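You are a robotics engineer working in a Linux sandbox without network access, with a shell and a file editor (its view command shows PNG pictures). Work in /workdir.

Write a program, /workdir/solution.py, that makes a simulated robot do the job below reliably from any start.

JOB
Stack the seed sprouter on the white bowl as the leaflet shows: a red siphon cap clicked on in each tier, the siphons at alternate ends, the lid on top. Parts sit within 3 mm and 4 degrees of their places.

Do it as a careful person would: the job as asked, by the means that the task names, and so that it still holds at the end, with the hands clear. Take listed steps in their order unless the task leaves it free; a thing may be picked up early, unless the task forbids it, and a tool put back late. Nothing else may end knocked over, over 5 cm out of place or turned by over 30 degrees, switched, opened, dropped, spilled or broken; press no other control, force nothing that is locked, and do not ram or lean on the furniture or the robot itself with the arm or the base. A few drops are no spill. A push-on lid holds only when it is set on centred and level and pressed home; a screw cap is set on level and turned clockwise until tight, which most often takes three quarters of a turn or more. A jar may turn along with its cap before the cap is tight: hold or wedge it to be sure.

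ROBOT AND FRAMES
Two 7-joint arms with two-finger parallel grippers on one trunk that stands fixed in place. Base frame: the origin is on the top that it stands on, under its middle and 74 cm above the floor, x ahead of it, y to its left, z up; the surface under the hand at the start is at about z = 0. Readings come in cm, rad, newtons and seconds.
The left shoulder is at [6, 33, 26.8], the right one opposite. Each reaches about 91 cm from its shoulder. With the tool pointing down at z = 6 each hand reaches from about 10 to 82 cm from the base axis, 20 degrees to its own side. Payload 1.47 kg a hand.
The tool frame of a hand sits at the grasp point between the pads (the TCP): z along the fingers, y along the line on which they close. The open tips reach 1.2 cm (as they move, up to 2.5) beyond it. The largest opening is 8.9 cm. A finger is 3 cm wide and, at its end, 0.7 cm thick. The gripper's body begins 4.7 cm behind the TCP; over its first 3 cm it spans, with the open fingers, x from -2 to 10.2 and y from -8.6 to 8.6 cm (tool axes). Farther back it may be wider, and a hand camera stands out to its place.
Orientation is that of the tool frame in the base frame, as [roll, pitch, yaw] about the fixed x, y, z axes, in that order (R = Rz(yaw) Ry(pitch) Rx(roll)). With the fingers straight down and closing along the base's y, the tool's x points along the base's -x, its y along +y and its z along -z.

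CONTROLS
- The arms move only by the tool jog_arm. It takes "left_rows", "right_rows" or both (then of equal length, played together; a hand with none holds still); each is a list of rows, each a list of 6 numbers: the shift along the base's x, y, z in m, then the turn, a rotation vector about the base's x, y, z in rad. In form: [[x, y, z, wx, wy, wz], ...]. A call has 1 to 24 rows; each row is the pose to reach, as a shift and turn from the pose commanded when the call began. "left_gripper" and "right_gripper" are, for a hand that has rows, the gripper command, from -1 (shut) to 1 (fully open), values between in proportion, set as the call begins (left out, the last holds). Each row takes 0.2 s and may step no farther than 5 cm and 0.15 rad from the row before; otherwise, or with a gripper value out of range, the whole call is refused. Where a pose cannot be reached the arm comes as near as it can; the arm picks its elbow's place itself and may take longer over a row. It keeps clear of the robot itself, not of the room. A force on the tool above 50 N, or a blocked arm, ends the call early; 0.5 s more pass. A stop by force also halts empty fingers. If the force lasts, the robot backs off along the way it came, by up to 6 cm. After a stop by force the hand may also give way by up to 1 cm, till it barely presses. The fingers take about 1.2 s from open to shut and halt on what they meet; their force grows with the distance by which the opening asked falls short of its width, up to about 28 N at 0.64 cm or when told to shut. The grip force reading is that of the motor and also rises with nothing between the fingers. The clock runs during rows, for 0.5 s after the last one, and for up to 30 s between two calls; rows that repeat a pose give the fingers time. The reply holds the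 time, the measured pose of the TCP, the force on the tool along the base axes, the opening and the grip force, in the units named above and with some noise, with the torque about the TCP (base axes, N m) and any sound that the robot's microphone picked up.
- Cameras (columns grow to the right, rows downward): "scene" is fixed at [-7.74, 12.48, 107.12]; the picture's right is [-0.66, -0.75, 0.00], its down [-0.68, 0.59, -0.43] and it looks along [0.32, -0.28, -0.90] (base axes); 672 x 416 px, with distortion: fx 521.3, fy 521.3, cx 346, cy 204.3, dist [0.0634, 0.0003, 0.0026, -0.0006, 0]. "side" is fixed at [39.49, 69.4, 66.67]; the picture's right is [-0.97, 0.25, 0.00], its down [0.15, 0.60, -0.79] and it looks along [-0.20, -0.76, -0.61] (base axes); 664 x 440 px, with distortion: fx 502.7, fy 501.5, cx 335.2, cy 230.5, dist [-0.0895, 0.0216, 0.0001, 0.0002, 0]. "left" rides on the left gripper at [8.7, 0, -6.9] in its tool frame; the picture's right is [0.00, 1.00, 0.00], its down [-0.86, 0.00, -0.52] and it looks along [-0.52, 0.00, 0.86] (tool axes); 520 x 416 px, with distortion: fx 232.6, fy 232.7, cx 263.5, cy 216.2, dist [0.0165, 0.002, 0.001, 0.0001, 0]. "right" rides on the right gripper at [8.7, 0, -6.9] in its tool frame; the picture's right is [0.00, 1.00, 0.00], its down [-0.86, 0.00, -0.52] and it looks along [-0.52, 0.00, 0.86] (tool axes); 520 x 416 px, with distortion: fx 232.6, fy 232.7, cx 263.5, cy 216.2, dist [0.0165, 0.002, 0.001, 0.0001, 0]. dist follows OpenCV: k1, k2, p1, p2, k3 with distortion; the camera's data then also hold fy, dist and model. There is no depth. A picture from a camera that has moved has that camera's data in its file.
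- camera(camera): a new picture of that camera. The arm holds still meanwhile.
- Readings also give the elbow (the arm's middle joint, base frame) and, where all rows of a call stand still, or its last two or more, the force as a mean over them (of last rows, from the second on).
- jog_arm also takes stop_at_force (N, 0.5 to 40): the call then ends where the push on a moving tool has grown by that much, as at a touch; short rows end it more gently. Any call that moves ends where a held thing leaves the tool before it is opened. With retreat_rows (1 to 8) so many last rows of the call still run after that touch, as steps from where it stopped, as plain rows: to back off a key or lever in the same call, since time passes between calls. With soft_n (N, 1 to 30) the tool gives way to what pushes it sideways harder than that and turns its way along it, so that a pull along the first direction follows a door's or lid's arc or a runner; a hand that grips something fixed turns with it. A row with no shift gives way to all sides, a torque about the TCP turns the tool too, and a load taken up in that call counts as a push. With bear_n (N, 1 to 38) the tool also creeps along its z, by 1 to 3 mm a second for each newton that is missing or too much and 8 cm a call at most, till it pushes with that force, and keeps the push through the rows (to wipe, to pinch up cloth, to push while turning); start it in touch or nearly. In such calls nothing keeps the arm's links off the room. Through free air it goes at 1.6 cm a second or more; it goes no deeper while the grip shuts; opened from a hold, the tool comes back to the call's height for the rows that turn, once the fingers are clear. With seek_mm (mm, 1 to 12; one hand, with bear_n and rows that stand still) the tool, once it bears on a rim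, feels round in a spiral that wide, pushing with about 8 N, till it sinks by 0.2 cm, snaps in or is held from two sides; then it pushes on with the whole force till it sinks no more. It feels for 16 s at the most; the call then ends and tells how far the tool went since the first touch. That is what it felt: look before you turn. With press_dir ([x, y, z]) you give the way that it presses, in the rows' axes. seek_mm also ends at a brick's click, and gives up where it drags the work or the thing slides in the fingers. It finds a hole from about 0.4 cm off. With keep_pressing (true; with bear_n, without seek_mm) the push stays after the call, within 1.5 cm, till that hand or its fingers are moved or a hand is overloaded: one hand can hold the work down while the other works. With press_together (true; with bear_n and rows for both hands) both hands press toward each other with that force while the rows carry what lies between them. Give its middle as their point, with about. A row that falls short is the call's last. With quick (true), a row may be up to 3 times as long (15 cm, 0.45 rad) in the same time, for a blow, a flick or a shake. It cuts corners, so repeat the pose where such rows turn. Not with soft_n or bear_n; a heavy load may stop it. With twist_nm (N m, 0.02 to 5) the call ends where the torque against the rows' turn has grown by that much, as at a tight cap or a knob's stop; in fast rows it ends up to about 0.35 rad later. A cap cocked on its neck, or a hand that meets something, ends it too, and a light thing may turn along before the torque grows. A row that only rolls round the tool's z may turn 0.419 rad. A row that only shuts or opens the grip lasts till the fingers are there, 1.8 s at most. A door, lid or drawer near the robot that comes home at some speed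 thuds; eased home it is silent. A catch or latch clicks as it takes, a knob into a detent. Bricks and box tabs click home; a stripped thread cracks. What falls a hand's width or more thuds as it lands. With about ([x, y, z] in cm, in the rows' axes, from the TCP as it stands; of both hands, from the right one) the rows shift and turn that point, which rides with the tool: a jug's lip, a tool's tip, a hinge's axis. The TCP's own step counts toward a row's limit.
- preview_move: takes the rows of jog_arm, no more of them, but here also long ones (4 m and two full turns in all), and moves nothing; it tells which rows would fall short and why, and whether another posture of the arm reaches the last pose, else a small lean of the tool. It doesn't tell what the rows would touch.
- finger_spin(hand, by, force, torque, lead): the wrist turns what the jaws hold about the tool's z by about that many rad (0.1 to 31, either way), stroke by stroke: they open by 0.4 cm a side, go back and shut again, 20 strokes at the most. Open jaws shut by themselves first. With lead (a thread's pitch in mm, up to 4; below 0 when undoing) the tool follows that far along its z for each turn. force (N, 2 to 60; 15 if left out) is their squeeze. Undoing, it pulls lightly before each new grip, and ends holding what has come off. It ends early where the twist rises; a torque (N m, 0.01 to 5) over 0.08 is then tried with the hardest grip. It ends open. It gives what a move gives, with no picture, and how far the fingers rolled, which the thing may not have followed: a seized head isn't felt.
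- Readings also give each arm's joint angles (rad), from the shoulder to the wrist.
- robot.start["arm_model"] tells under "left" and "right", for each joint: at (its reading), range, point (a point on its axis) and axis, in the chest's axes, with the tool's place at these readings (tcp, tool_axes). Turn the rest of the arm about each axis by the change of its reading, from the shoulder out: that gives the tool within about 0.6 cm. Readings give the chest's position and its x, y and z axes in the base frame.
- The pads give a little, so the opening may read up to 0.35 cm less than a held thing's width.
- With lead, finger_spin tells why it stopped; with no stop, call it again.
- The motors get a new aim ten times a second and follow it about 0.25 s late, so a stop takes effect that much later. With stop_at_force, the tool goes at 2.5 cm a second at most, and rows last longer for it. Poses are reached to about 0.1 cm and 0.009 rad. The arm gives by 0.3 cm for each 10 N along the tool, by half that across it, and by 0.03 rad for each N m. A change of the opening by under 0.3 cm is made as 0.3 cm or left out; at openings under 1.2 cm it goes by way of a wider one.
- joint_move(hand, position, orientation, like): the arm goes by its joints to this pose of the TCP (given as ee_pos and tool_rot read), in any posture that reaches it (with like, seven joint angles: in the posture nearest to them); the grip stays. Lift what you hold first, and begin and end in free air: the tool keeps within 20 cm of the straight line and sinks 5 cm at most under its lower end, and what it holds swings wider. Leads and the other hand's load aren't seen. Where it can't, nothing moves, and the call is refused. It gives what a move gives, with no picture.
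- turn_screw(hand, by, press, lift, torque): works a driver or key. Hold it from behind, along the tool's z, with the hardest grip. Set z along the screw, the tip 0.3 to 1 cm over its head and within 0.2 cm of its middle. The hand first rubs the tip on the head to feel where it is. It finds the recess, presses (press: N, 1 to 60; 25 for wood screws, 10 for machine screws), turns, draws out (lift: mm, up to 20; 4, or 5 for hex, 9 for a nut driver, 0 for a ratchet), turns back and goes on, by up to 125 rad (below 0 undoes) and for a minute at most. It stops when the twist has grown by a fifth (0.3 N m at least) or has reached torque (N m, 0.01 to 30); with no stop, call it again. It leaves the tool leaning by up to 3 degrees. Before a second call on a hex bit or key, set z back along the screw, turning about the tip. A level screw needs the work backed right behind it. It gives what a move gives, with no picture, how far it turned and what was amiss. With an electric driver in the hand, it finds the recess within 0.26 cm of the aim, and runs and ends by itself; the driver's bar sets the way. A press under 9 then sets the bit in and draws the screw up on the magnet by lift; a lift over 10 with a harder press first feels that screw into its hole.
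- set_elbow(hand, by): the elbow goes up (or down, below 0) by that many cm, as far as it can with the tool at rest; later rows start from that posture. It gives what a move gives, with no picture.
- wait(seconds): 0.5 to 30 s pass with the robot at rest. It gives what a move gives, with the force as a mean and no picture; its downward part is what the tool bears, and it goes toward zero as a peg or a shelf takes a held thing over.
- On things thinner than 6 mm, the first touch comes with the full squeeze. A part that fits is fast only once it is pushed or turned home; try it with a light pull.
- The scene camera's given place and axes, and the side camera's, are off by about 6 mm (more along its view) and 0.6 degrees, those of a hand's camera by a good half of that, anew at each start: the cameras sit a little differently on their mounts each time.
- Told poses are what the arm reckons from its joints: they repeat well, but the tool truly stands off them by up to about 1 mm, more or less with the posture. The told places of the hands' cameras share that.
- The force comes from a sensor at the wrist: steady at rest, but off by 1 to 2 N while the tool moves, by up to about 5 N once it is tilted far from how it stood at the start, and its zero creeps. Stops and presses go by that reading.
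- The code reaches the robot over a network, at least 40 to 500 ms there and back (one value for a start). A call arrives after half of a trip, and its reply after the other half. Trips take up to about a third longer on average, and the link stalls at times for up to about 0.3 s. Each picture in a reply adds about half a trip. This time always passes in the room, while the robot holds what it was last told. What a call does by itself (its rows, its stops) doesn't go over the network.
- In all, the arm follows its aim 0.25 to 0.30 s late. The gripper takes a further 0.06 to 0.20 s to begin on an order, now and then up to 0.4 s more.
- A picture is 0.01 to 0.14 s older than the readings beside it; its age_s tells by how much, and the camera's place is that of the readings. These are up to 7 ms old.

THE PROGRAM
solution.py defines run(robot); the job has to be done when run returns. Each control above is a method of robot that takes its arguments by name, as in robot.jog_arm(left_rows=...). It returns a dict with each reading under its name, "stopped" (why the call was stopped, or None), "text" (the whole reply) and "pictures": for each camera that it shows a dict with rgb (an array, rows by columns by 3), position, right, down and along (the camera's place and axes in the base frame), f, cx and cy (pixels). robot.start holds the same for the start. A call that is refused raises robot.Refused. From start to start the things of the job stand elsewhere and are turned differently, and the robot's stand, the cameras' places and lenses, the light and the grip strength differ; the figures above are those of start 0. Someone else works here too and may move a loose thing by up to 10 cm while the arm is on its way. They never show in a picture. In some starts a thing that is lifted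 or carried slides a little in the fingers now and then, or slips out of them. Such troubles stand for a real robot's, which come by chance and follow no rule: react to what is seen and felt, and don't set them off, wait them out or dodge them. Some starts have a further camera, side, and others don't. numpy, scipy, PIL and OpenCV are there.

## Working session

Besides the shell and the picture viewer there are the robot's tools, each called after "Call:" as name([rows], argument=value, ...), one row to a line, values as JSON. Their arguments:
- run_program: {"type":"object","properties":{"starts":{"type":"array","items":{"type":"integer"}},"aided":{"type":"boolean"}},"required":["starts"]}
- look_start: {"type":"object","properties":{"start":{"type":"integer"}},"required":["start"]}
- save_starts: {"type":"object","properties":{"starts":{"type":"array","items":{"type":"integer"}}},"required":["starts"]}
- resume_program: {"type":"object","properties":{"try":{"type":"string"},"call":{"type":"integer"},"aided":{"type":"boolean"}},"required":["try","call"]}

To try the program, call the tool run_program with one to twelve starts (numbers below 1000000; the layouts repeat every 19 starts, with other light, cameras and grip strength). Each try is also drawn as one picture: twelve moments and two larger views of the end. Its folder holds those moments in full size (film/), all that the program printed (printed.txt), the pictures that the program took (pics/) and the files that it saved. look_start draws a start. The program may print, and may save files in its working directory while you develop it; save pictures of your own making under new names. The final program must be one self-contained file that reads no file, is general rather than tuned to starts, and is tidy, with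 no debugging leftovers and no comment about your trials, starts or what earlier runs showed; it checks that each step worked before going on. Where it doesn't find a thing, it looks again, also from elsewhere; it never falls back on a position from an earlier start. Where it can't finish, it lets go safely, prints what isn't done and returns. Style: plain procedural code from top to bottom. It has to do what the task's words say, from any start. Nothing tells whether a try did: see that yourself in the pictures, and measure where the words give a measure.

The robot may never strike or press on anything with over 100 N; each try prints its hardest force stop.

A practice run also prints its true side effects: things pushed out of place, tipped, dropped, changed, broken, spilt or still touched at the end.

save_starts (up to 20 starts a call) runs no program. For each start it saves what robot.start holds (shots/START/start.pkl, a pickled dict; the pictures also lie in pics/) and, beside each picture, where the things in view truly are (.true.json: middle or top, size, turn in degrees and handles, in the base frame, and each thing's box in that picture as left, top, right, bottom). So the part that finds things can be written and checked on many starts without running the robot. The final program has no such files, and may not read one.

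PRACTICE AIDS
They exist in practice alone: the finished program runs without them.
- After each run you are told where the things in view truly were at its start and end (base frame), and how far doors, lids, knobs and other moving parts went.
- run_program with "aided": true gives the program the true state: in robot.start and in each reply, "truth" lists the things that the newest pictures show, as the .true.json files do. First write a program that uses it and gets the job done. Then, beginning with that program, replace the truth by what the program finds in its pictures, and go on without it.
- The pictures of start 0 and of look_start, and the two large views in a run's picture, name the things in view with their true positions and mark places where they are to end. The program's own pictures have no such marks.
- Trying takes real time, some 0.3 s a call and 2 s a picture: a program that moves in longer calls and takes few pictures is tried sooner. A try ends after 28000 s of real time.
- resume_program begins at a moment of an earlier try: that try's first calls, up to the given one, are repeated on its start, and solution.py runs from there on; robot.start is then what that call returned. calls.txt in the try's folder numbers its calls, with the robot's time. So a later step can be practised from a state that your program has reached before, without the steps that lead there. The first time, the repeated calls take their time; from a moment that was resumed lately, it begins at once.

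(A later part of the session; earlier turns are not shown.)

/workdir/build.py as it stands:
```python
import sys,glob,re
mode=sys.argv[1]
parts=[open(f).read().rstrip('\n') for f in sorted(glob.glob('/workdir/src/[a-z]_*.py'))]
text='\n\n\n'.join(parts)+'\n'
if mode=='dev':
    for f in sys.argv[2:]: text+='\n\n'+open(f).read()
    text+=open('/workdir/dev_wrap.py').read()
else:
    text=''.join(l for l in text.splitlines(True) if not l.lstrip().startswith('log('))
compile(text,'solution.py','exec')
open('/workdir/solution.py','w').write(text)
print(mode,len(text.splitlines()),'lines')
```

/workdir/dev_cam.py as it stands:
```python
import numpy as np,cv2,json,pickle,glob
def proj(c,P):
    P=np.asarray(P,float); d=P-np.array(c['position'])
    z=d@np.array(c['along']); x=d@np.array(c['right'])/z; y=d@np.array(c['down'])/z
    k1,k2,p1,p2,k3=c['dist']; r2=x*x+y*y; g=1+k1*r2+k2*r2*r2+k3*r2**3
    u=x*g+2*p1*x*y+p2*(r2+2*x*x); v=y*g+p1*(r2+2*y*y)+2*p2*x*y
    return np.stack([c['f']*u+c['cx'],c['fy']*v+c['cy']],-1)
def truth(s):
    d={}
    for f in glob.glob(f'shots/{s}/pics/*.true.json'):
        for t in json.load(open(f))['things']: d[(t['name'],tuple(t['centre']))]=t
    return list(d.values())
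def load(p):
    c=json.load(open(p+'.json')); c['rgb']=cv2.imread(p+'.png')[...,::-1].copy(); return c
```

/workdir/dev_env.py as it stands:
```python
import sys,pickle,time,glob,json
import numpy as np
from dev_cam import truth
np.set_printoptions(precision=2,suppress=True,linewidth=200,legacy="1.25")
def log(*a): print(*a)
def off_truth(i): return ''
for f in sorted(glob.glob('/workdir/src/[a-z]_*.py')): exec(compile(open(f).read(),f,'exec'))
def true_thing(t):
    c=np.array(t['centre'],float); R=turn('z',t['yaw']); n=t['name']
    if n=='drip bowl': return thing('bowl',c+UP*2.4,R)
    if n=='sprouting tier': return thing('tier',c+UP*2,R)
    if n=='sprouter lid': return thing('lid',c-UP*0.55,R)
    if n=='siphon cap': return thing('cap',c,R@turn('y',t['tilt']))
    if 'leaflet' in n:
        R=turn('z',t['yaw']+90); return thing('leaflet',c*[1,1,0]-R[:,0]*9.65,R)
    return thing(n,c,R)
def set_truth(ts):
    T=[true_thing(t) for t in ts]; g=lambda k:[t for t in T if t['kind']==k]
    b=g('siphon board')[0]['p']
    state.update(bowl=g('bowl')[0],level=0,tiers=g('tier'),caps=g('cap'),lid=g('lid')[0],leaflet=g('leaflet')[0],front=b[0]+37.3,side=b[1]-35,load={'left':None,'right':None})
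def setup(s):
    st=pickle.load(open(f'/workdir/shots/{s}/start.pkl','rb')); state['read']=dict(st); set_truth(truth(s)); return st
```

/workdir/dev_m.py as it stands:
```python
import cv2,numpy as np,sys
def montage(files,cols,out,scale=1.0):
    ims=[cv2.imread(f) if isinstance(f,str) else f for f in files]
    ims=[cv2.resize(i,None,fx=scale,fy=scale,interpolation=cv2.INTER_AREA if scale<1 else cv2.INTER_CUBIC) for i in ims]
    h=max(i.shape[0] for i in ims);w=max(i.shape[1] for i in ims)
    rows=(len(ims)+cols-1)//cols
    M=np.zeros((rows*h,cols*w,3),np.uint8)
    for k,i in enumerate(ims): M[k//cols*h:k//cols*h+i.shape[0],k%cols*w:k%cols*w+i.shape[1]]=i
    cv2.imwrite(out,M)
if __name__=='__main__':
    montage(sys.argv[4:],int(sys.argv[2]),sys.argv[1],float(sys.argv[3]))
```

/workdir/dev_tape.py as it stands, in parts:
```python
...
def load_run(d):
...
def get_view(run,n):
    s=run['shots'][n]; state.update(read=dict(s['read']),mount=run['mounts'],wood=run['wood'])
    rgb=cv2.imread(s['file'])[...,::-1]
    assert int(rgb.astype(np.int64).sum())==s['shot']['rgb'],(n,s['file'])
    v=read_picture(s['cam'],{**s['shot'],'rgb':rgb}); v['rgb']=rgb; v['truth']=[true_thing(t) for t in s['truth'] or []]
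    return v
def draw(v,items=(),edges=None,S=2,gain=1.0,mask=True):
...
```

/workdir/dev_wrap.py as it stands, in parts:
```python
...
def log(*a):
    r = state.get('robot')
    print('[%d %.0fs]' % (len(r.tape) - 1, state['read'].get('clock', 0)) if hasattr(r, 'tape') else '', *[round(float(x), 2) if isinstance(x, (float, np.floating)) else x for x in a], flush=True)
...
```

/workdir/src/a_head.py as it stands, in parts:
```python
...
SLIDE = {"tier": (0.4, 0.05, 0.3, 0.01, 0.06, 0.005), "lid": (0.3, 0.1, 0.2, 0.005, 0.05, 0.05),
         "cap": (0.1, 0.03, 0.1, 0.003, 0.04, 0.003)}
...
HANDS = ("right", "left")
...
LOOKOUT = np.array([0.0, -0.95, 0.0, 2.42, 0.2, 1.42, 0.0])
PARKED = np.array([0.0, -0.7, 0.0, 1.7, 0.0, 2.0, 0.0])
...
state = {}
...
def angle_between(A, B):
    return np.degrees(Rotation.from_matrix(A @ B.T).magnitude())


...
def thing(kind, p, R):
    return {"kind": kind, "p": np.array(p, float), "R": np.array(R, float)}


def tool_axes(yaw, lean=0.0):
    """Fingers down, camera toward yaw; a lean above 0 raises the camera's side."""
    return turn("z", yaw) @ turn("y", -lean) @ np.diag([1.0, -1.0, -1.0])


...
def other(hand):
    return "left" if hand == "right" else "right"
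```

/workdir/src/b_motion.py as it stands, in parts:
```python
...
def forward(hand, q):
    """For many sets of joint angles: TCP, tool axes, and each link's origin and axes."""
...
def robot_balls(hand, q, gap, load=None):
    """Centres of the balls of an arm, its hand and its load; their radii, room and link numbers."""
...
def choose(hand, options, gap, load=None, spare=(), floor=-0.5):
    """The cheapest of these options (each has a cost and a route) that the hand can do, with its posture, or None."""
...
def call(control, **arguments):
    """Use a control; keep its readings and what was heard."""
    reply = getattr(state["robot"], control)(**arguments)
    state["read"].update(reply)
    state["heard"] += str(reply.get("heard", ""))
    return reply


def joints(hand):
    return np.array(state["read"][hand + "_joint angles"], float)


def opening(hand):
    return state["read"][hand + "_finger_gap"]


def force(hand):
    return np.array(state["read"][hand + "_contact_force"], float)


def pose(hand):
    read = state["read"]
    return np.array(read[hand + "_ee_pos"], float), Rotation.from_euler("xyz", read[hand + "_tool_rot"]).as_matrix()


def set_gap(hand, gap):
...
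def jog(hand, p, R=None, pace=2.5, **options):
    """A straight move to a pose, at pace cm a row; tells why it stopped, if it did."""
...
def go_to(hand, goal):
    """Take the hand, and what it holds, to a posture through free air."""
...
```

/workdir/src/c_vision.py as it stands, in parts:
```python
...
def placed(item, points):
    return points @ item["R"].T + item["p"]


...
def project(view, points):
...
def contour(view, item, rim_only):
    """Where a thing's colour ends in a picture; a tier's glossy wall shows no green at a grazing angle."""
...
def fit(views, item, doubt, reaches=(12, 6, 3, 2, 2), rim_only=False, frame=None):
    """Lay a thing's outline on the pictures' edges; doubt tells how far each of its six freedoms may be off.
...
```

```bash
cd /workdir && cat > ex9.py <<'E'
def run(robot):
    state.update(robot=robot, read=dict(robot.start), wood={}, mount={hand: np.zeros(6) for hand in HANDS},
                 load={hand: None for hand in HANDS}, bowl=None, leaflet=None, lid=None, tiers=[], caps=[],
                 level=0, clicked=0, capped=False, dot=0.0, heard="", astray=None, taken=None, places=[], failed=[],
                 unreached={hand: [] for hand in HANDS}, front=62.0, side=-60.0)
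    def gaps(h):
        C,rad,_,L=robot_balls(h,joints(h),opening(h)); C=C[0]
        O,orad,_,OL=robot_balls(other(h),joints(other(h)),opening(other(h))); O=O[0]
        D=cdist(C,O)-rad[:,None]-orad; S=(cdist(C,C)-rad[:,None]-rad)[L<=1][:,L>=4]
        return 'other %.1f %s self %.1f %s'%(D.min(),np.unravel_index(D.argmin(),D.shape),S.min(),np.unravel_index(S.argmin(),S.shape))
    for h in HANDS*2: go_to(h,LOOKOUT)
    for h in ('left','right'):
        go_to(other(h),LOOKOUT); go_to(other(h),PARKED); set_gap(h,3.2)
        for yaw,lean in ((0,0),(90,0),(180,0),(-90,0),(180,-30),(0,30),(0,45)):
            R=tool_axes(yaw,lean); p=np.array([28.,-35,12])
            plan=choose(h,[{'cost':0,'route':[(p,R)]}],3.2)
            if not plan or not go_to(h,plan['posture']): log('no',h,yaw,lean); continue
            rows=[[-0.008*(k+1),0,0,0,0,0] for k in range(24)]
            r=robot.preview_move(**{h+'_rows':rows})
            log(h,yaw,lean,r['text'][:400])
            st=call('jog_arm',**{h+'_rows':rows})
            log('  ->',pose(h)[0],angle_between(pose(h)[1],R),joints(h),gaps(h),st['stopped'],force(h),st['text'][:200].replace('\n','|'))
            jog(h,p,R)
E
python build.py dev ex9.py
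```

```text
dev 1855 lines
```

Call:
run_program(starts=[5], aided=true)

```text
start 5: the program ran to its end; ended at 82 s after 46 calls; force stops 0; side effects: none; picture: runs/016_start5/film.png
truly, at the start (base frame, cm): drip bowl middle [36.8, 4.9, 2.4], turned -73.0 degrees; sprouting tier middle [33.8, 25.0, 2.9], turned 169.0 degrees; sprouting tier middle [44.7, 39.6, 2.9], turned 170.0 degrees; sprouting tier middle [39.9, -12.8, 2.9], turned 0.0 degrees; sprouter lid middle [42.4, -30.6, 2.4], turned 69.0 degrees; siphon cap middle [27.7, -13.4, 2.0], turned -90.0 degrees; siphon cap middle [30.8, -20.3, 1.8], turned 79.0 degrees; siphon cap middle [22.1, -29.7, 0.8], turned 57.0 degrees; sprouter leaflet middle [63.2, 1.0, 13.3], turned -91.0 degrees; siphon board middle [36.9, -19.4, 0.5], turned -90.0 degrees; tray board middle [39.0, 30.6, 0.5], turned -100.0 degrees
truly, at the end (base frame, cm): drip bowl middle [36.8, 4.9, 2.4], turned -73.0 degrees; sprouting tier middle [33.8, 25.0, 2.9], turned 169.0 degrees; sprouting tier middle [44.7, 39.6, 2.9], turned 170.0 degrees; sprouting tier middle [39.9, -12.8, 2.9], turned 0.0 degrees; sprouter lid middle [42.4, -30.6, 2.4], turned 69.0 degrees; siphon cap middle [27.7, -13.4, 2.0], turned -90.0 degrees; siphon cap middle [30.8, -20.3, 1.8], turned 79.0 degrees; siphon cap middle [22.1, -29.7, 0.8], turned 57.0 degrees; siphon board middle [36.9, -19.4, 0.5], turned -90.0 degrees
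 -0.49  3.17 -0.49  1.4   0.24] other 41.2 (6, 6) self 3.5 (9, 0) stopped in row 10 (right hand): the arm was blocked (forearm on something outside); the commanded pose is now the measured one [ 0.5 -0.2  0.1] clock: 67.4|left_ee_pos: [26.75, 32.97, 54.3]|left_tool_rot: [3.14, -0.145, -0.003]|left_contact_force: [-0.2, 0.0, 0.2]|left_ft_torque: [-0.01, -0.02, 0.0]|left_finger_gap: 3.25|left_grasp_force: 0.0
[37 67s]    STOPPED jog_arm stopped in row 2 (right hand): the arm was blocked (forearm on something outside); the commanded pose is now the measured one
[38 68s]    STOPPED joint_move stopped (right hand): the arm was blocked; the commanded pose is now the measured one
[38 70s] OFF POSTURE right [-0.09 -0.81  0.    3.02  0.    0.94 -1.66] [ 0.22 -1.41 -0.5   3.17 -0.5   1.38  0.23]
[38 70s] no right 90 0
[40 73s] right 180 0 right hand would fall short: row 6, 7, 8, 9, 10, 11, 12, 13, 14, 15, 16, 17, 18, 19, 20, 21, 22, 23, 24 (row 6: the arm would meet the robot's body; short by 0.4 cm and 0.0 rad; no clear posture reaches the last pose from here)
[41 75s]   -> [ 23.61 -34.97  11.98] 0.25 [-0.37 -1.17  0.34  3.13  0.34  1.18  2.77] other 37.6 (8, 8) self 1.7 (4, 8) None [-0.2  0.2 -0.3] clock: 75.1|left_ee_pos: [26.76, 32.98, 54.3]|left_tool_rot: [3.14, -0.145, -0.003]|left_contact_force: [-0.2, 0.1, 0.0]|left_ft_torque: [-0.02, -0.03, 0.0]|left_finger_gap: 3.25|left_grasp_force: 0.0
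[44 78s] right -90 0 right hand would fall short: row 11, 12, 13, 14, 15, 16, 17, 18, 19, 20, 21, 22, 23, 24 (row 11: the arm would meet the robot's body; short by 0.7 cm and 0.0 rad; no clear posture reaches the last pose from here)
[45 78s]    STOPPED jog_arm stopped in row 10 (right hand): the arm was blocked (forearm on something outside); the commanded pose is now the measured one
[45 81s]   -> [ 21.07 -35.48  11.8 ] 0.73 [ 0.22 -1.44 -0.5   3.17 -0.51  1.41  1.82] other 41.2 (6, 6) self 3.4 (9, 0) stopped in row 10 (right hand): the arm was blocked (forearm on something outside); the commanded pose is now the measured one [-0.2  0.1 -0.1] clock: 81.0|left_ee_pos: [26.79, 32.91, 54.32]|left_tool_rot: [3.14, -0.145, -0.003]|left_contact_force: [0.0, 0.2, 0.1]|left_ft_torque: [-0.03, 0.0, 0.0]|left_finger_gap: 3.25|left_grasp_force: 0.0|l
[46 81s]    STOPPED jog_arm stopped in row 2 (right hand): the arm was blocked (forearm on something outside); the commanded pose is now the measured one
[46 82s] no right 180 -30
[46 82s] no right 0 30
[46 82s] no right 0 45
cpu 0.3
```

```bash
cd /workdir && cut -c1-330 runs/016_start5/printed.txt | head -30
```

```text
[7 17s] left 0 0 left hand would fall short: row 13, 14, 15, 16, 17, 18, 19, 20, 21, 22, 23, 24 (row 13: the arm would meet the other arm; short by 0.9 cm and 0.0 rad; no clear posture reaches the last pose from here)
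[8 20s]   -> [ 18.5  -35.03  12.06] 0.15 [ 1.38  0.93  0.02  0.96 -0.02  1.25  1.4 ] other 1.4 (31, 4) self 24.3 (10, 0) None [ 0.   0.  -0.1] clock: 19.9|left_ee_pos: [18.5, -35.03, 12.06]|left_tool_rot: [3.14, 0.002, 0.0]|left_contact_force: [0.0, 0.0, -0.1]|left_ft_torque: [-0.01, 0.01, 0.01]|left_finger_gap: 3.25|left_grasp_
[11 24s] left 90 0 left hand would fall short: row 11, 12, 13, 14, 15, 16, 17, 18, 19, 20, 21, 22, 23, 24 (row 11: the arm would meet the robot's body; short by 0.7 cm and 0.0 rad; no clear posture reaches the last pose from here)
[12 27s]   -> [ 19.93 -35.01  12.04] 0.11 [ 1.52  0.96 -0.31  0.93  0.27  1.28  2.83] other 3.1 (32, 3) self 24.4 (10, 0) None [-0.2  0.   0. ] clock: 26.7|left_ee_pos: [19.93, -35.01, 12.04]|left_tool_rot: [-3.14, 0.0, 1.572]|left_contact_force: [-0.2, 0.0, 0.0]|left_ft_torque: [-0.01, -0.03, 0.0]|left_finger_gap: 3.25|left_gra
[15 34s] left 180 0 left hand would fall short: row 6, 7, 8, 9, 10, 11, 12, 13, 14, 15, 16, 17, 18, 19, 20, 21, 22, 23, 24 (row 6: the arm would meet the other arm; short by 0.6 cm and 0.0 rad; no clear posture reaches the last pose from here)
[16 36s]   -> [ 23.77 -35.06  12.08] 0.1 [ 1.3   1.01  0.04  0.81 -0.03  1.31 -1.81] other 1.9 (25, 4) self 24.4 (10, 0) None [-0.1  0.1 -0.2] clock: 36.0|left_ee_pos: [23.77, -35.06, 12.08]|left_tool_rot: [-3.14, 0.0, 3.141]|left_contact_force: [-0.1, 0.1, -0.2]|left_ft_torque: [-0.02, -0.02, 0.0]|left_finger_gap: 3.25|left_gra
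[19 40s] left -90 0 left hand would fall short: row 11, 12, 13, 14, 15, 16, 17, 18, 19, 20, 21, 22, 23, 24 (row 11: the arm would meet the robot's body; short by 0.7 cm and 0.0 rad; no clear posture reaches the last pose from here)
[20 43s]   -> [ 19.89 -35.02  12.01] 0.19 [ 1.37  0.94  0.    0.94  0.    1.26 -0.2 ] other 3.2 (49, 3) self 24.4 (10, 0) None [-0.1  0.   0.1] clock: 42.6|left_ee_pos: [19.89, -35.02, 12.01]|left_tool_rot: [3.14, -0.002, -1.573]|left_contact_force: [-0.1, 0.0, 0.1]|left_ft_torque: [-0.01, -0.01, 0.0]|left_finger_gap: 3.25|left_
[23 46s] left 180 -30 left hand would fall short: row 2, 3, 4, 5, 6, 7, 8, 9, 10, 11, 12, 13, 14, 15, 16, 17, 18, 19, 20, 21, 22, 23, 24 (row 2: the arm would meet the other arm; short by 0.8 cm and 0.0 rad; no clear posture reaches the last pose from here)
[24 48s]   -> [ 27.18 -35.01  12.06] 0.27 [ 1.36  0.93  0.1   1.04 -0.65  1.17 -1.46] other 2.4 (23, 5) self 24.2 (10, 0) None [-0.4  0.4  0.4] clock: 47.7|left_ee_pos: [27.18, -35.01, 12.06]|left_tool_rot: [-3.138, 0.52, -3.14]|left_contact_force: [-0.4, 0.4, 0.4]|left_ft_torque: [-0.05, -0.01, -0.03]|left_finger_gap: 3.25|left
[27 53s] left 0 30 left hand would fall short: row 2, 3, 4, 5, 6, 7, 8, 9, 10, 11, 12, 13, 14, 15, 16, 17, 18, 19, 20, 21, 22, 23, 24 (row 2: the arm would meet the other arm; short by 1.0 cm and 0.0 rad; no clear posture reaches the last pose from here)
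[28 54s]   -> [ 27.41 -35.09  12.04] 0.28 [ 1.4   0.93  0.03  1.04 -0.6   1.15  1.66] other 2.5 (22, 5) self 24.2 (10, 0) None [-0.5  0.6  0.4] clock: 54.0|left_ee_pos: [27.41, -35.09, 12.04]|left_tool_rot: [3.136, -0.524, 0.003]|left_contact_force: [-0.5, 0.6, 0.4]|left_ft_torque: [-0.08, -0.02, -0.04]|left_finger_gap: 3.25|lef
[29 55s] no left 0 45
[35 64s] right 0 0 right hand would fall short: row 13, 14, 15, 16, 17, 18, 19, 20, 21, 22, 23, 24 (row 13: the arm would meet the robot's body; short by 0.8 cm and 0.0 rad; no clear posture reaches the last pose from here)
[36 64s]    STOPPED jog_arm stopped in row 10 (right hand): the arm was blocked (forearm on something outside); the commanded pose is now the measured one
[36 67s]   -> [ 21.06 -35.31  11.92] 0.65 [ 0.22 -1.42 -0.49  3.17 -0.49  1.4   0.24] other 41.2 (6, 6) self 3.5 (9, 0) stopped in row 10 (right hand): the arm was blocked (forearm on something outside); the commanded pose is now the measured one [ 0.5 -0.2  0.1] clock: 67.4|left_ee_pos: [26.75, 32.97, 54.3]|left_tool_rot: [3.14
[37 67s]    STOPPED jog_arm stopped in row 2 (right hand): the arm was blocked (forearm on something outside); the commanded pose is now the measured one
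[38 68s]    STOPPED joint_move stopped (right hand): the arm was blocked; the commanded pose is now the measured one
[38 70s] OFF POSTURE right [-0.09 -0.81  0.    3.02  0.    0.94 -1.66] [ 0.22 -1.41 -0.5   3.17 -0.5   1.38  0.23]
[38 70s] no right 90 0
[40 73s] right 180 0 right hand would fall short: row 6, 7, 8, 9, 10, 11, 12, 13, 14, 15, 16, 17, 18, 19, 20, 21, 22, 23, 24 (row 6: the arm would meet the robot's body; short by 0.4 cm and 0.0 rad; no clear posture reaches the last pose from here)
[41 75s]   -> [ 23.61 -34.97  11.98] 0.25 [-0.37 -1.17  0.34  3.13  0.34  1.18  2.77] other 37.6 (8, 8) self 1.7 (4, 8) None [-0.2  0.2 -0.3] clock: 75.1|left_ee_pos: [26.76, 32.98, 54.3]|left_tool_rot: [3.14, -0.145, -0.003]|left_contact_force: [-0.2, 0.1, 0.0]|left_ft_torque: [-0.02, -0.03, 0.0]|left_finger_gap: 3.25|left_gras
[44 78s] right -90 0 right hand would fall short: row 11, 12, 13, 14, 15, 16, 17, 18, 19, 20, 21, 22, 23, 24 (row 11: the arm would meet the robot's body; short by 0.7 cm and 0.0 rad; no clear posture reaches the last pose from here)
[45 78s]    STOPPED jog_arm stopped in row 10 (right hand): the arm was blocked (forearm on something outside); the commanded pose is now the measured one
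[45 81s]   -> [ 21.07 -35.48  11.8 ] 0.73 [ 0.22 -1.44 -0.5   3.17 -0.51  1.41  1.82] other 41.2 (6, 6) self 3.4 (9, 0) stopped in row 10 (right hand): the arm was blocked (forearm on something outside); the commanded pose is now the measured one [-0.2  0.1 -0.1] clock: 81.0|left_ee_pos: [26.79, 32.91, 54.32]|left_tool_rot: [3.1
[46 81s]    STOPPED jog_arm stopped in row 2 (right hand): the arm was blocked (forearm on something outside); the commanded pose is now the measured one
[46 82s] no right 180 -30
[46 82s] no right 0 30
[46 82s] no right 0 45
cpu 0.3
```

```bash
cd /workdir && cat > dev_x.py <<'E'
from dev_tape import *
from dev_m import montage
ims=[]
for r,n,lp,h in (('015_start23',455,[-0.01,-4.86,0.42],'left'),('015_start38',493,[0.05,4.86,0.52],'left'),('015_start38',66,[-0.05,4.86,0.44],'right'),('015_start20',312,[-0.02,-4.86,0.39],'left')):
    run=load_run(r); v=get_view(run,n); h=run['shots'][n]['cam']
    p,R=pose(h); it=thing('tier',p+R@np.array(lp),R@np.diag([1.,-1,-1]))
    s=fit([v],it,SLIDE['tier'],(6,3,2,2),frame=(p,R)); print(r,n,s['found'],s['edges'][0][3],len(s['edges'][0][0]),state['wood'][h])
    im=draw(v,[],s['edges'][0],S=2,mask=False,gain=1.4)
    pts,_=contour(v,it,False)
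    for q in project(v,placed(it,pts)): cv2.circle(im,(int(q[0]*2+1),int(q[1]*2+1)),1,(0,255,255),-1)
    ims.append(cv2.resize(im[180:],None,fx=0.75,fy=0.75,interpolation=cv2.INTER_AREA))
montage(ims,2,'v/a.png',1)
E
python dev_x.py
```

```text
015_start23 455 0.34782608695652173 69 27 [1.   0.75 0.52]
015_start38 493 0.37735849056603776 53 20 [1.   0.78 0.55]
015_start38 66 0.6777777777777778 90 62 [1.   0.8  0.57]
015_start20 312 0.7023809523809523 84 59 [1.   0.75 0.5 ]
```

View /workdir/v/a.png

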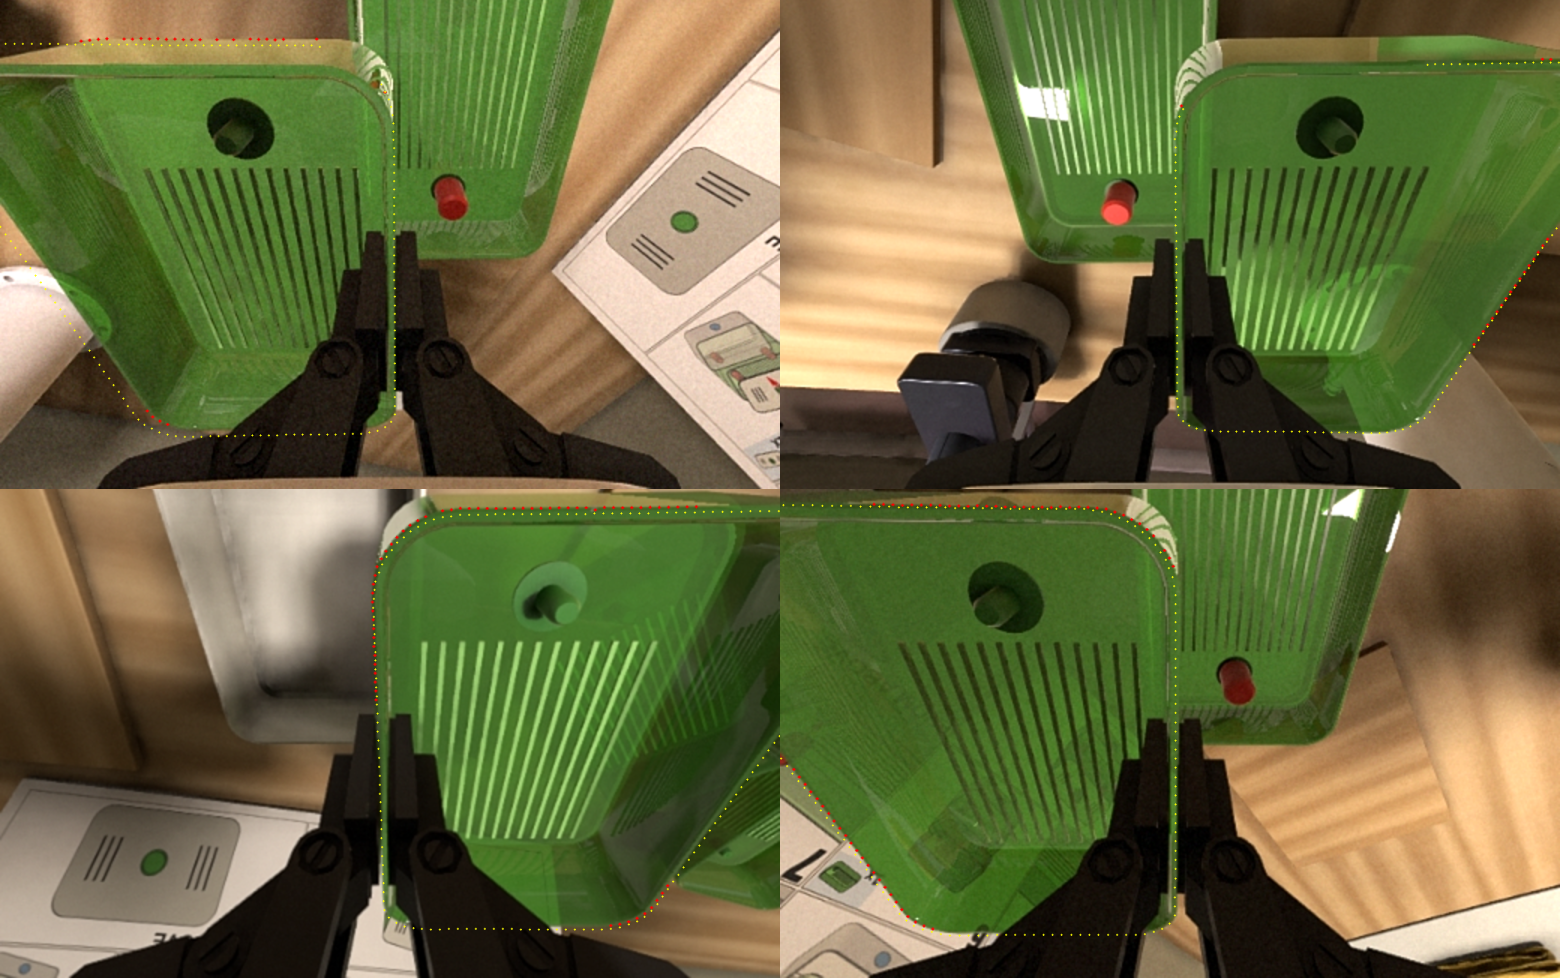

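```bash
cd /workdir && python - <<'E'
from dev_env import *
A=[]
for s in range(0,39):
    st=setup(s)
    for h in HANDS:
        c=st['pictures'][h]; p,R=pose(h)
        A.append(np.r_[(np.array(c['position'])-p)@R, np.array(c['along'])@R, np.array(c['right'])@R, c['f'], c['rgb'].shape[:2]])
A=np.array(A); print(A[:10]); print(A.min(0)); print(A.max(0))
E
```

```text
[[  8.66  -0.03  -6.88  -0.52  -0.     0.86  -0.     1.    -0.   232.6  416.   520.  ]
 [  8.76   0.    -6.91  -0.52   0.     0.86  -0.     1.    -0.   232.6  416.   520.  ]
 [  8.59  -0.03  -6.82  -0.52   0.     0.86  -0.     1.    -0.   232.6  416.   520.  ]
 [  8.77  -0.02  -6.91  -0.52   0.     0.86  -0.     1.    -0.   232.6  416.   520.  ]
 [  8.62   0.06  -6.77  -0.52   0.     0.86   0.     1.    -0.   232.6  416.   520.  ]
 [  8.58  -0.05  -6.91  -0.52   0.     0.86   0.     1.    -0.   232.6  416.   520.  ]
 [  8.63  -0.02  -6.84  -0.52  -0.     0.86   0.     1.     0.   232.6  416.   520.  ]
 [  8.77  -0.04  -6.93  -0.52   0.     0.86   0.     1.    -0.   232.6  416.   520.  ]
 [  8.74  -0.02  -6.86  -0.52   0.     0.85   0.     1.    -0.   232.6  416.   520.  ]
 [  8.59   0.05  -6.92  -0.52   0.     0.86   0.     1.    -0.   232.6  416.   520.  ]]
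[  8.53  -0.1   -6.94  -0.52  -0.     0.85  -0.     1.    -0.   232.6  416.   520.  ]
[  8.77   0.11  -6.77  -0.51   0.     0.86   0.     1.     0.   232.6  416.   520.  ]
```

```bash
cd /workdir && python - <<'E'
from dev_tape import *
np.set_printoptions(precision=3)
run=load_run('015_start5')
for h in HANDS:
    A=[]
    for n,s in run['shots'].items():
        if s['cam']!=h: continue
        state['read']=s['read']; p,R=pose(h); c=s['shot']
        A.append(np.r_[(np.array(c['position'])-p)@R, np.array(c['along'])@R, np.array(c['right'])@R])
    A=np.array(A); print(h,A.mean(0),A.std(0),A.max(0)-A.min(0))
print(run['tape'][100][2]['text']); print(run['shots'][96]['shot'])
E
```

```text
right [ 8.664 -0.021 -6.848 -0.517 -0.     0.856  0.     1.     0.   ] [0.055 0.051 0.027 0.001 0.001 0.001 0.001 0.    0.001] [0.18  0.195 0.128 0.004 0.004 0.002 0.003 0.    0.005]
left [ 8.671  0.02  -6.894 -0.517 -0.     0.856  0.     1.     0.   ] [0.067 0.073 0.028 0.001 0.001 0.001 0.001 0.    0.001] [0.22  0.262 0.123 0.004 0.004 0.002 0.004 0.    0.004]
clock: 136.7
left_ee_pos: [26.78, 32.99, 54.23]
left_tool_rot: [3.142, -0.142, 0.004]
left_contact_force: [-0.4, 0.1, 0.0]
left_ft_torque: [-0.01, -0.06, -0.01]
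left_finger_gap: 8.87
left_grasp_force: 0.0
left_joint angles: [-0.016, -0.7, 0.005, 1.702, 0.005, 2.0, -0.005]
left_elbow: [-8.89, 32.7, 52.62]
right_ee_pos: [34.1, -14.74, 4.14]
right_tool_rot: [-3.14, -0.002, -1.309]
right_contact_force: [-0.3, 0.0, -0.2]
right_ft_torque: [-0.01, -0.05, 0.0]
right_finger_gap: 3.19
right_grasp_force: 0.0
right_joint angles: [0.531, -0.042, 0.047, 2.735, 0.0, 0.447, 1.885]
right_elbow: [9.29, -30.8, 56.3]
right joints allow a turn about the tool's z of: [1.222, -4.887]
chest position: [0.01, -0.01, 26.79]
chest axes: [[1.0, 0.0, 0.0], [0.0, 1.0, 0.0], [0.0, 0.0, 1.0]]
{'position': array([ 36.41, -23.13,  16.58]), 'right': array([-0.966, -0.26 , -0.004]), 'down': array([-0.224,  0.825,  0.518]), 'along': array([-0.131,  0.501, -0.855]), 'f': 232.6, 'cx': 263.5, 'cy': 216.2, 'fy': 232.7, 'dist': array([0.017, 0.002, 0.001, 0.   , 0.   ]), 'model': 'radial', 'age_s': 0.111, 'rgb': 46240689}
```

```bash
cd /workdir && python - <<'E'
from dev_tape import *
np.set_printoptions(precision=2)
run=load_run('015_start5')
print(run['tape'][96][2].keys())
for h in HANDS[:1]:
    for n,s in run['shots'].items():
        if s['cam']!=h: continue
        state['read']=s['read']; p,R=pose(h); c=s['shot']
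        tcp,tool=forward(h,joints(h))[:2]
        print(n,run['tape'][n-1][0],'cam-tcp(base)',np.array(c['position'])-p-R@[8.7,0,-6.9],'tool',(np.array(c['position'])-p)@R-[8.7,0,-6.9],'tcp-FK',p-tcp[0],'cam-FK',np.array(c['position'])-tcp[0]-tool[0]@[8.7,0,-6.9],p)
E
```

```text
dict_keys(['stopped', 'text', 'taken', 'truth', 'pictures'])
5 wait cam-tcp(base) [ 0.02  0.05 -0.05] tool [ 0.01 -0.04  0.06] tcp-FK [-0.02  0.05 -0.01] cam-FK [ 0.    0.1  -0.06] [ 31.98 -28.39  37.7 ]
11 wait cam-tcp(base) [ 0.12  0.07 -0.05] tool [-0.13  0.07 -0.02] tcp-FK [-0.05 -0.05 -0.  ] cam-FK [ 0.08  0.02 -0.05] [40.7   4.55 11.4 ]
14 wait cam-tcp(base) [ 0.09  0.04 -0.02] tool [-0.09  0.01  0.05] tcp-FK [-0.02  0.02  0.03] cam-FK [ 0.05  0.08 -0.  ] [31.78  2.87 15.82]
17 wait cam-tcp(base) [ 0.03  0.05 -0.06] tool [ 0.02 -0.    0.08] tcp-FK [ 0.04 -0.06  0.03] cam-FK [ 0.06 -0.03 -0.02] [42.85 -5.5  18.41]
20 wait cam-tcp(base) [-0.01  0.03 -0.08] tool [-0.03 -0.02  0.08] tcp-FK [-0.   -0.   -0.01] cam-FK [-0.01  0.05 -0.1 ] [25.83  8.46 18.42]
23 wait cam-tcp(base) [ 0.01  0.06 -0.02] tool [ 0.03 -0.06  0.02] tcp-FK [ 0.01 -0.01 -0.04] cam-FK [ 0.02  0.04 -0.07] [41.84  6.12 15.8 ]
26 wait cam-tcp(base) [-0.    0.08 -0.06] tool [-0.1  -0.01  0.01] tcp-FK [0.01 0.02 0.01] cam-FK [ 0.01  0.09 -0.05] [36.1   8.35 13.42]
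52 wait cam-tcp(base) [ 0.01  0.05 -0.08] tool [ 0.01 -0.04  0.09] tcp-FK [0.03 0.03 0.07] cam-FK [ 0.03  0.08 -0.01] [ 34.27 -15.81  14.38]
56 wait cam-tcp(base) [ 0.03  0.09 -0.04] tool [ 0.03 -0.09  0.04] tcp-FK [-0.02 -0.08 -0.03] cam-FK [ 0.02  0.   -0.08] [ 40.01 -17.56  11.16]
64 wait cam-tcp(base) [ 0.06  0.1  -0.07] tool [-0.08 -0.09  0.07] tcp-FK [-0.08  0.04  0.04] cam-FK [-0.01  0.14 -0.03] [39.31  8.35 12.9 ]
70 wait cam-tcp(base) [ 0.02  0.11 -0.04] tool [-0.1  -0.05  0.04] tcp-FK [-0.01 -0.03 -0.04] cam-FK [ 0.02  0.08 -0.07] [32.17  3.39 10.23]
80 wait cam-tcp(base) [ 0.03  0.1  -0.12] tool [-0.13 -0.08  0.06] tcp-FK [-0.02 -0.02  0.04] cam-FK [-0.    0.09 -0.07] [34.94  8.31 15.82]
83 wait cam-tcp(base) [ 0.    0.08 -0.08] tool [-0.07 -0.07  0.05] tcp-FK [-0.03 -0.04 -0.02] cam-FK [-0.02  0.05 -0.1 ] [ 24.97 -11.78  10.06]
86 wait cam-tcp(base) [ 0.04  0.08 -0.06] tool [-0.04 -0.07  0.06] tcp-FK [ 0.03 -0.    0.04] cam-FK [ 0.04  0.06 -0.02] [ 28.32 -14.51  11.47]
89 wait cam-tcp(base) [ 0.01  0.1  -0.09] tool [-0.11 -0.06  0.04] tcp-FK [-0.   -0.05  0.01] cam-FK [ 0.01  0.06 -0.08] [ 32.29 -11.36  10.07]
92 wait cam-tcp(base) [ 0.06  0.08 -0.06] tool [-0.07 -0.06  0.07] tcp-FK [-0.02 -0.04 -0.02] cam-FK [ 0.05  0.04 -0.07] [ 34.14 -16.24  11.44]
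96 wait cam-tcp(base) [ 0.02  0.07 -0.06] tool [-0.06 -0.04  0.06] tcp-FK [-0.05 -0.02 -0.  ] cam-FK [-0.03  0.05 -0.07] [ 34.16 -14.79   9.74]
106 wait cam-tcp(base) [ 0.04  0.11 -0.05] tool [-0.09 -0.07  0.05] tcp-FK [ 0.05 -0.09 -0.01] cam-FK [ 0.08  0.02 -0.06] [36.    7.61 16.26]
112 wait cam-tcp(base) [ 0.05  0.1  -0.06] tool [-0.08 -0.08  0.05] tcp-FK [0.03 0.05 0.08] cam-FK [0.08 0.14 0.01] [38.16  0.38 12.51]
124 wait cam-tcp(base) [ 0.02  0.09 -0.07] tool [-0.08 -0.04  0.07] tcp-FK [ 0.09 -0.03  0.04] cam-FK [ 0.09  0.06 -0.03] [36.05  7.48 16.17]
141 wait cam-tcp(base) [ 0.03  0.1  -0.08] tool [-0.1  -0.08  0.03] tcp-FK [-0.02 -0.04  0.03] cam-FK [ 0.01  0.07 -0.05] [35.57  6.25 15.74]
195 wait cam-tcp(base) [ 0.09  0.07 -0.03] tool [0.01 0.11 0.03] tcp-FK [-0.01  0.03  0.02] cam-FK [ 0.07  0.09 -0.02] [ 29.99 -19.3    9.6 ]
216 wait cam-tcp(base) [ 0.08 -0.   -0.09] tool [-0.1   0.04  0.04] tcp-FK [-0.07  0.01 -0.01] cam-FK [ 0.02  0.02 -0.1 ] [37.25 22.87 10.65]
219 wait cam-tcp(base) [ 0.02  0.04 -0.04] tool [0.05 0.   0.03] tcp-FK [-0.01  0.    0.  ] cam-FK [ 0.02  0.04 -0.04] [35.02 25.77 11.97]
222 wait cam-tcp(base) [ 0.03  0.02 -0.05] tool [0.03 0.02 0.05] tcp-FK [ 0.06 -0.03  0.01] cam-FK [ 0.09 -0.01 -0.05] [34.15 24.63  9.74]
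233 wait cam-tcp(base) [ 0.05  0.01 -0.03] tool [-0.    0.05  0.03] tcp-FK [-0.02 -0.01 -0.01] cam-FK [ 0.03  0.   -0.04] [37.62  2.06 19.8 ]
239 wait cam-tcp(base) [ 0.06  0.03 -0.02] tool [0.01 0.07 0.02] tcp-FK [-0.05  0.02 -0.07] cam-FK [ 0.03  0.05 -0.1 ] [35.45  9.43 15.92]
252 wait cam-tcp(base) [ 0.02  0.06 -0.02] tool [0.05 0.04 0.02] tcp-FK [-0.02  0.02 -0.05] cam-FK [ 0.    0.08 -0.07] [37.7   2.19 19.53]
268 wait cam-tcp(base) [ 0.07  0.05 -0.08] tool [-0.07  0.08  0.05] tcp-FK [0.02 0.03 0.02] cam-FK [ 0.08  0.08 -0.06] [39.69  4.79 19.1 ]
321 wait cam-tcp(base) [ 0.04  0.05 -0.04] tool [ 0.03 -0.06  0.03] tcp-FK [-0.01 -0.    0.01] cam-FK [ 0.03  0.04 -0.05] [ 23.33 -30.56   9.61]
330 wait cam-tcp(base) [ 0.01  0.02 -0.1 ] tool [-0.03 -0.    0.1 ] tcp-FK [-0.06  0.03 -0.01] cam-FK [-0.05  0.06 -0.12] [35.44 -0.68 22.63]
336 wait cam-tcp(base) [ 0.    0.07 -0.09] tool [-0.02 -0.05  0.1 ] tcp-FK [-0.01 -0.03  0.05] cam-FK [-0.02  0.03 -0.04] [ 32.   -28.34  37.69]
470 wait cam-tcp(base) [ 0.01  0.05 -0.07] tool [-0.01 -0.05  0.07] tcp-FK [ 0.02 -0.03  0.02] cam-FK [ 0.02  0.01 -0.03] [ 42.52 -30.72  10.57]
480 wait cam-tcp(base) [ 0.01  0.03 -0.09] tool [ 0.02 -0.03  0.09] tcp-FK [0.06 0.   0.04] cam-FK [ 0.07  0.02 -0.05] [30.42  2.6  29.17]
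486 wait cam-tcp(base) [ 0.03  0.03 -0.05] tool [ 0.04 -0.02  0.05] tcp-FK [ 0.01 -0.04 -0.01] cam-FK [ 0.05 -0.02 -0.07] [36.68  4.89 19.75]
495 wait cam-tcp(base) [ 0.03  0.03 -0.09] tool [-0.01  0.01  0.1 ] tcp-FK [-0.04  0.04  0.01] cam-FK [-0.01  0.07 -0.08] [34.8   1.6  22.77]
```

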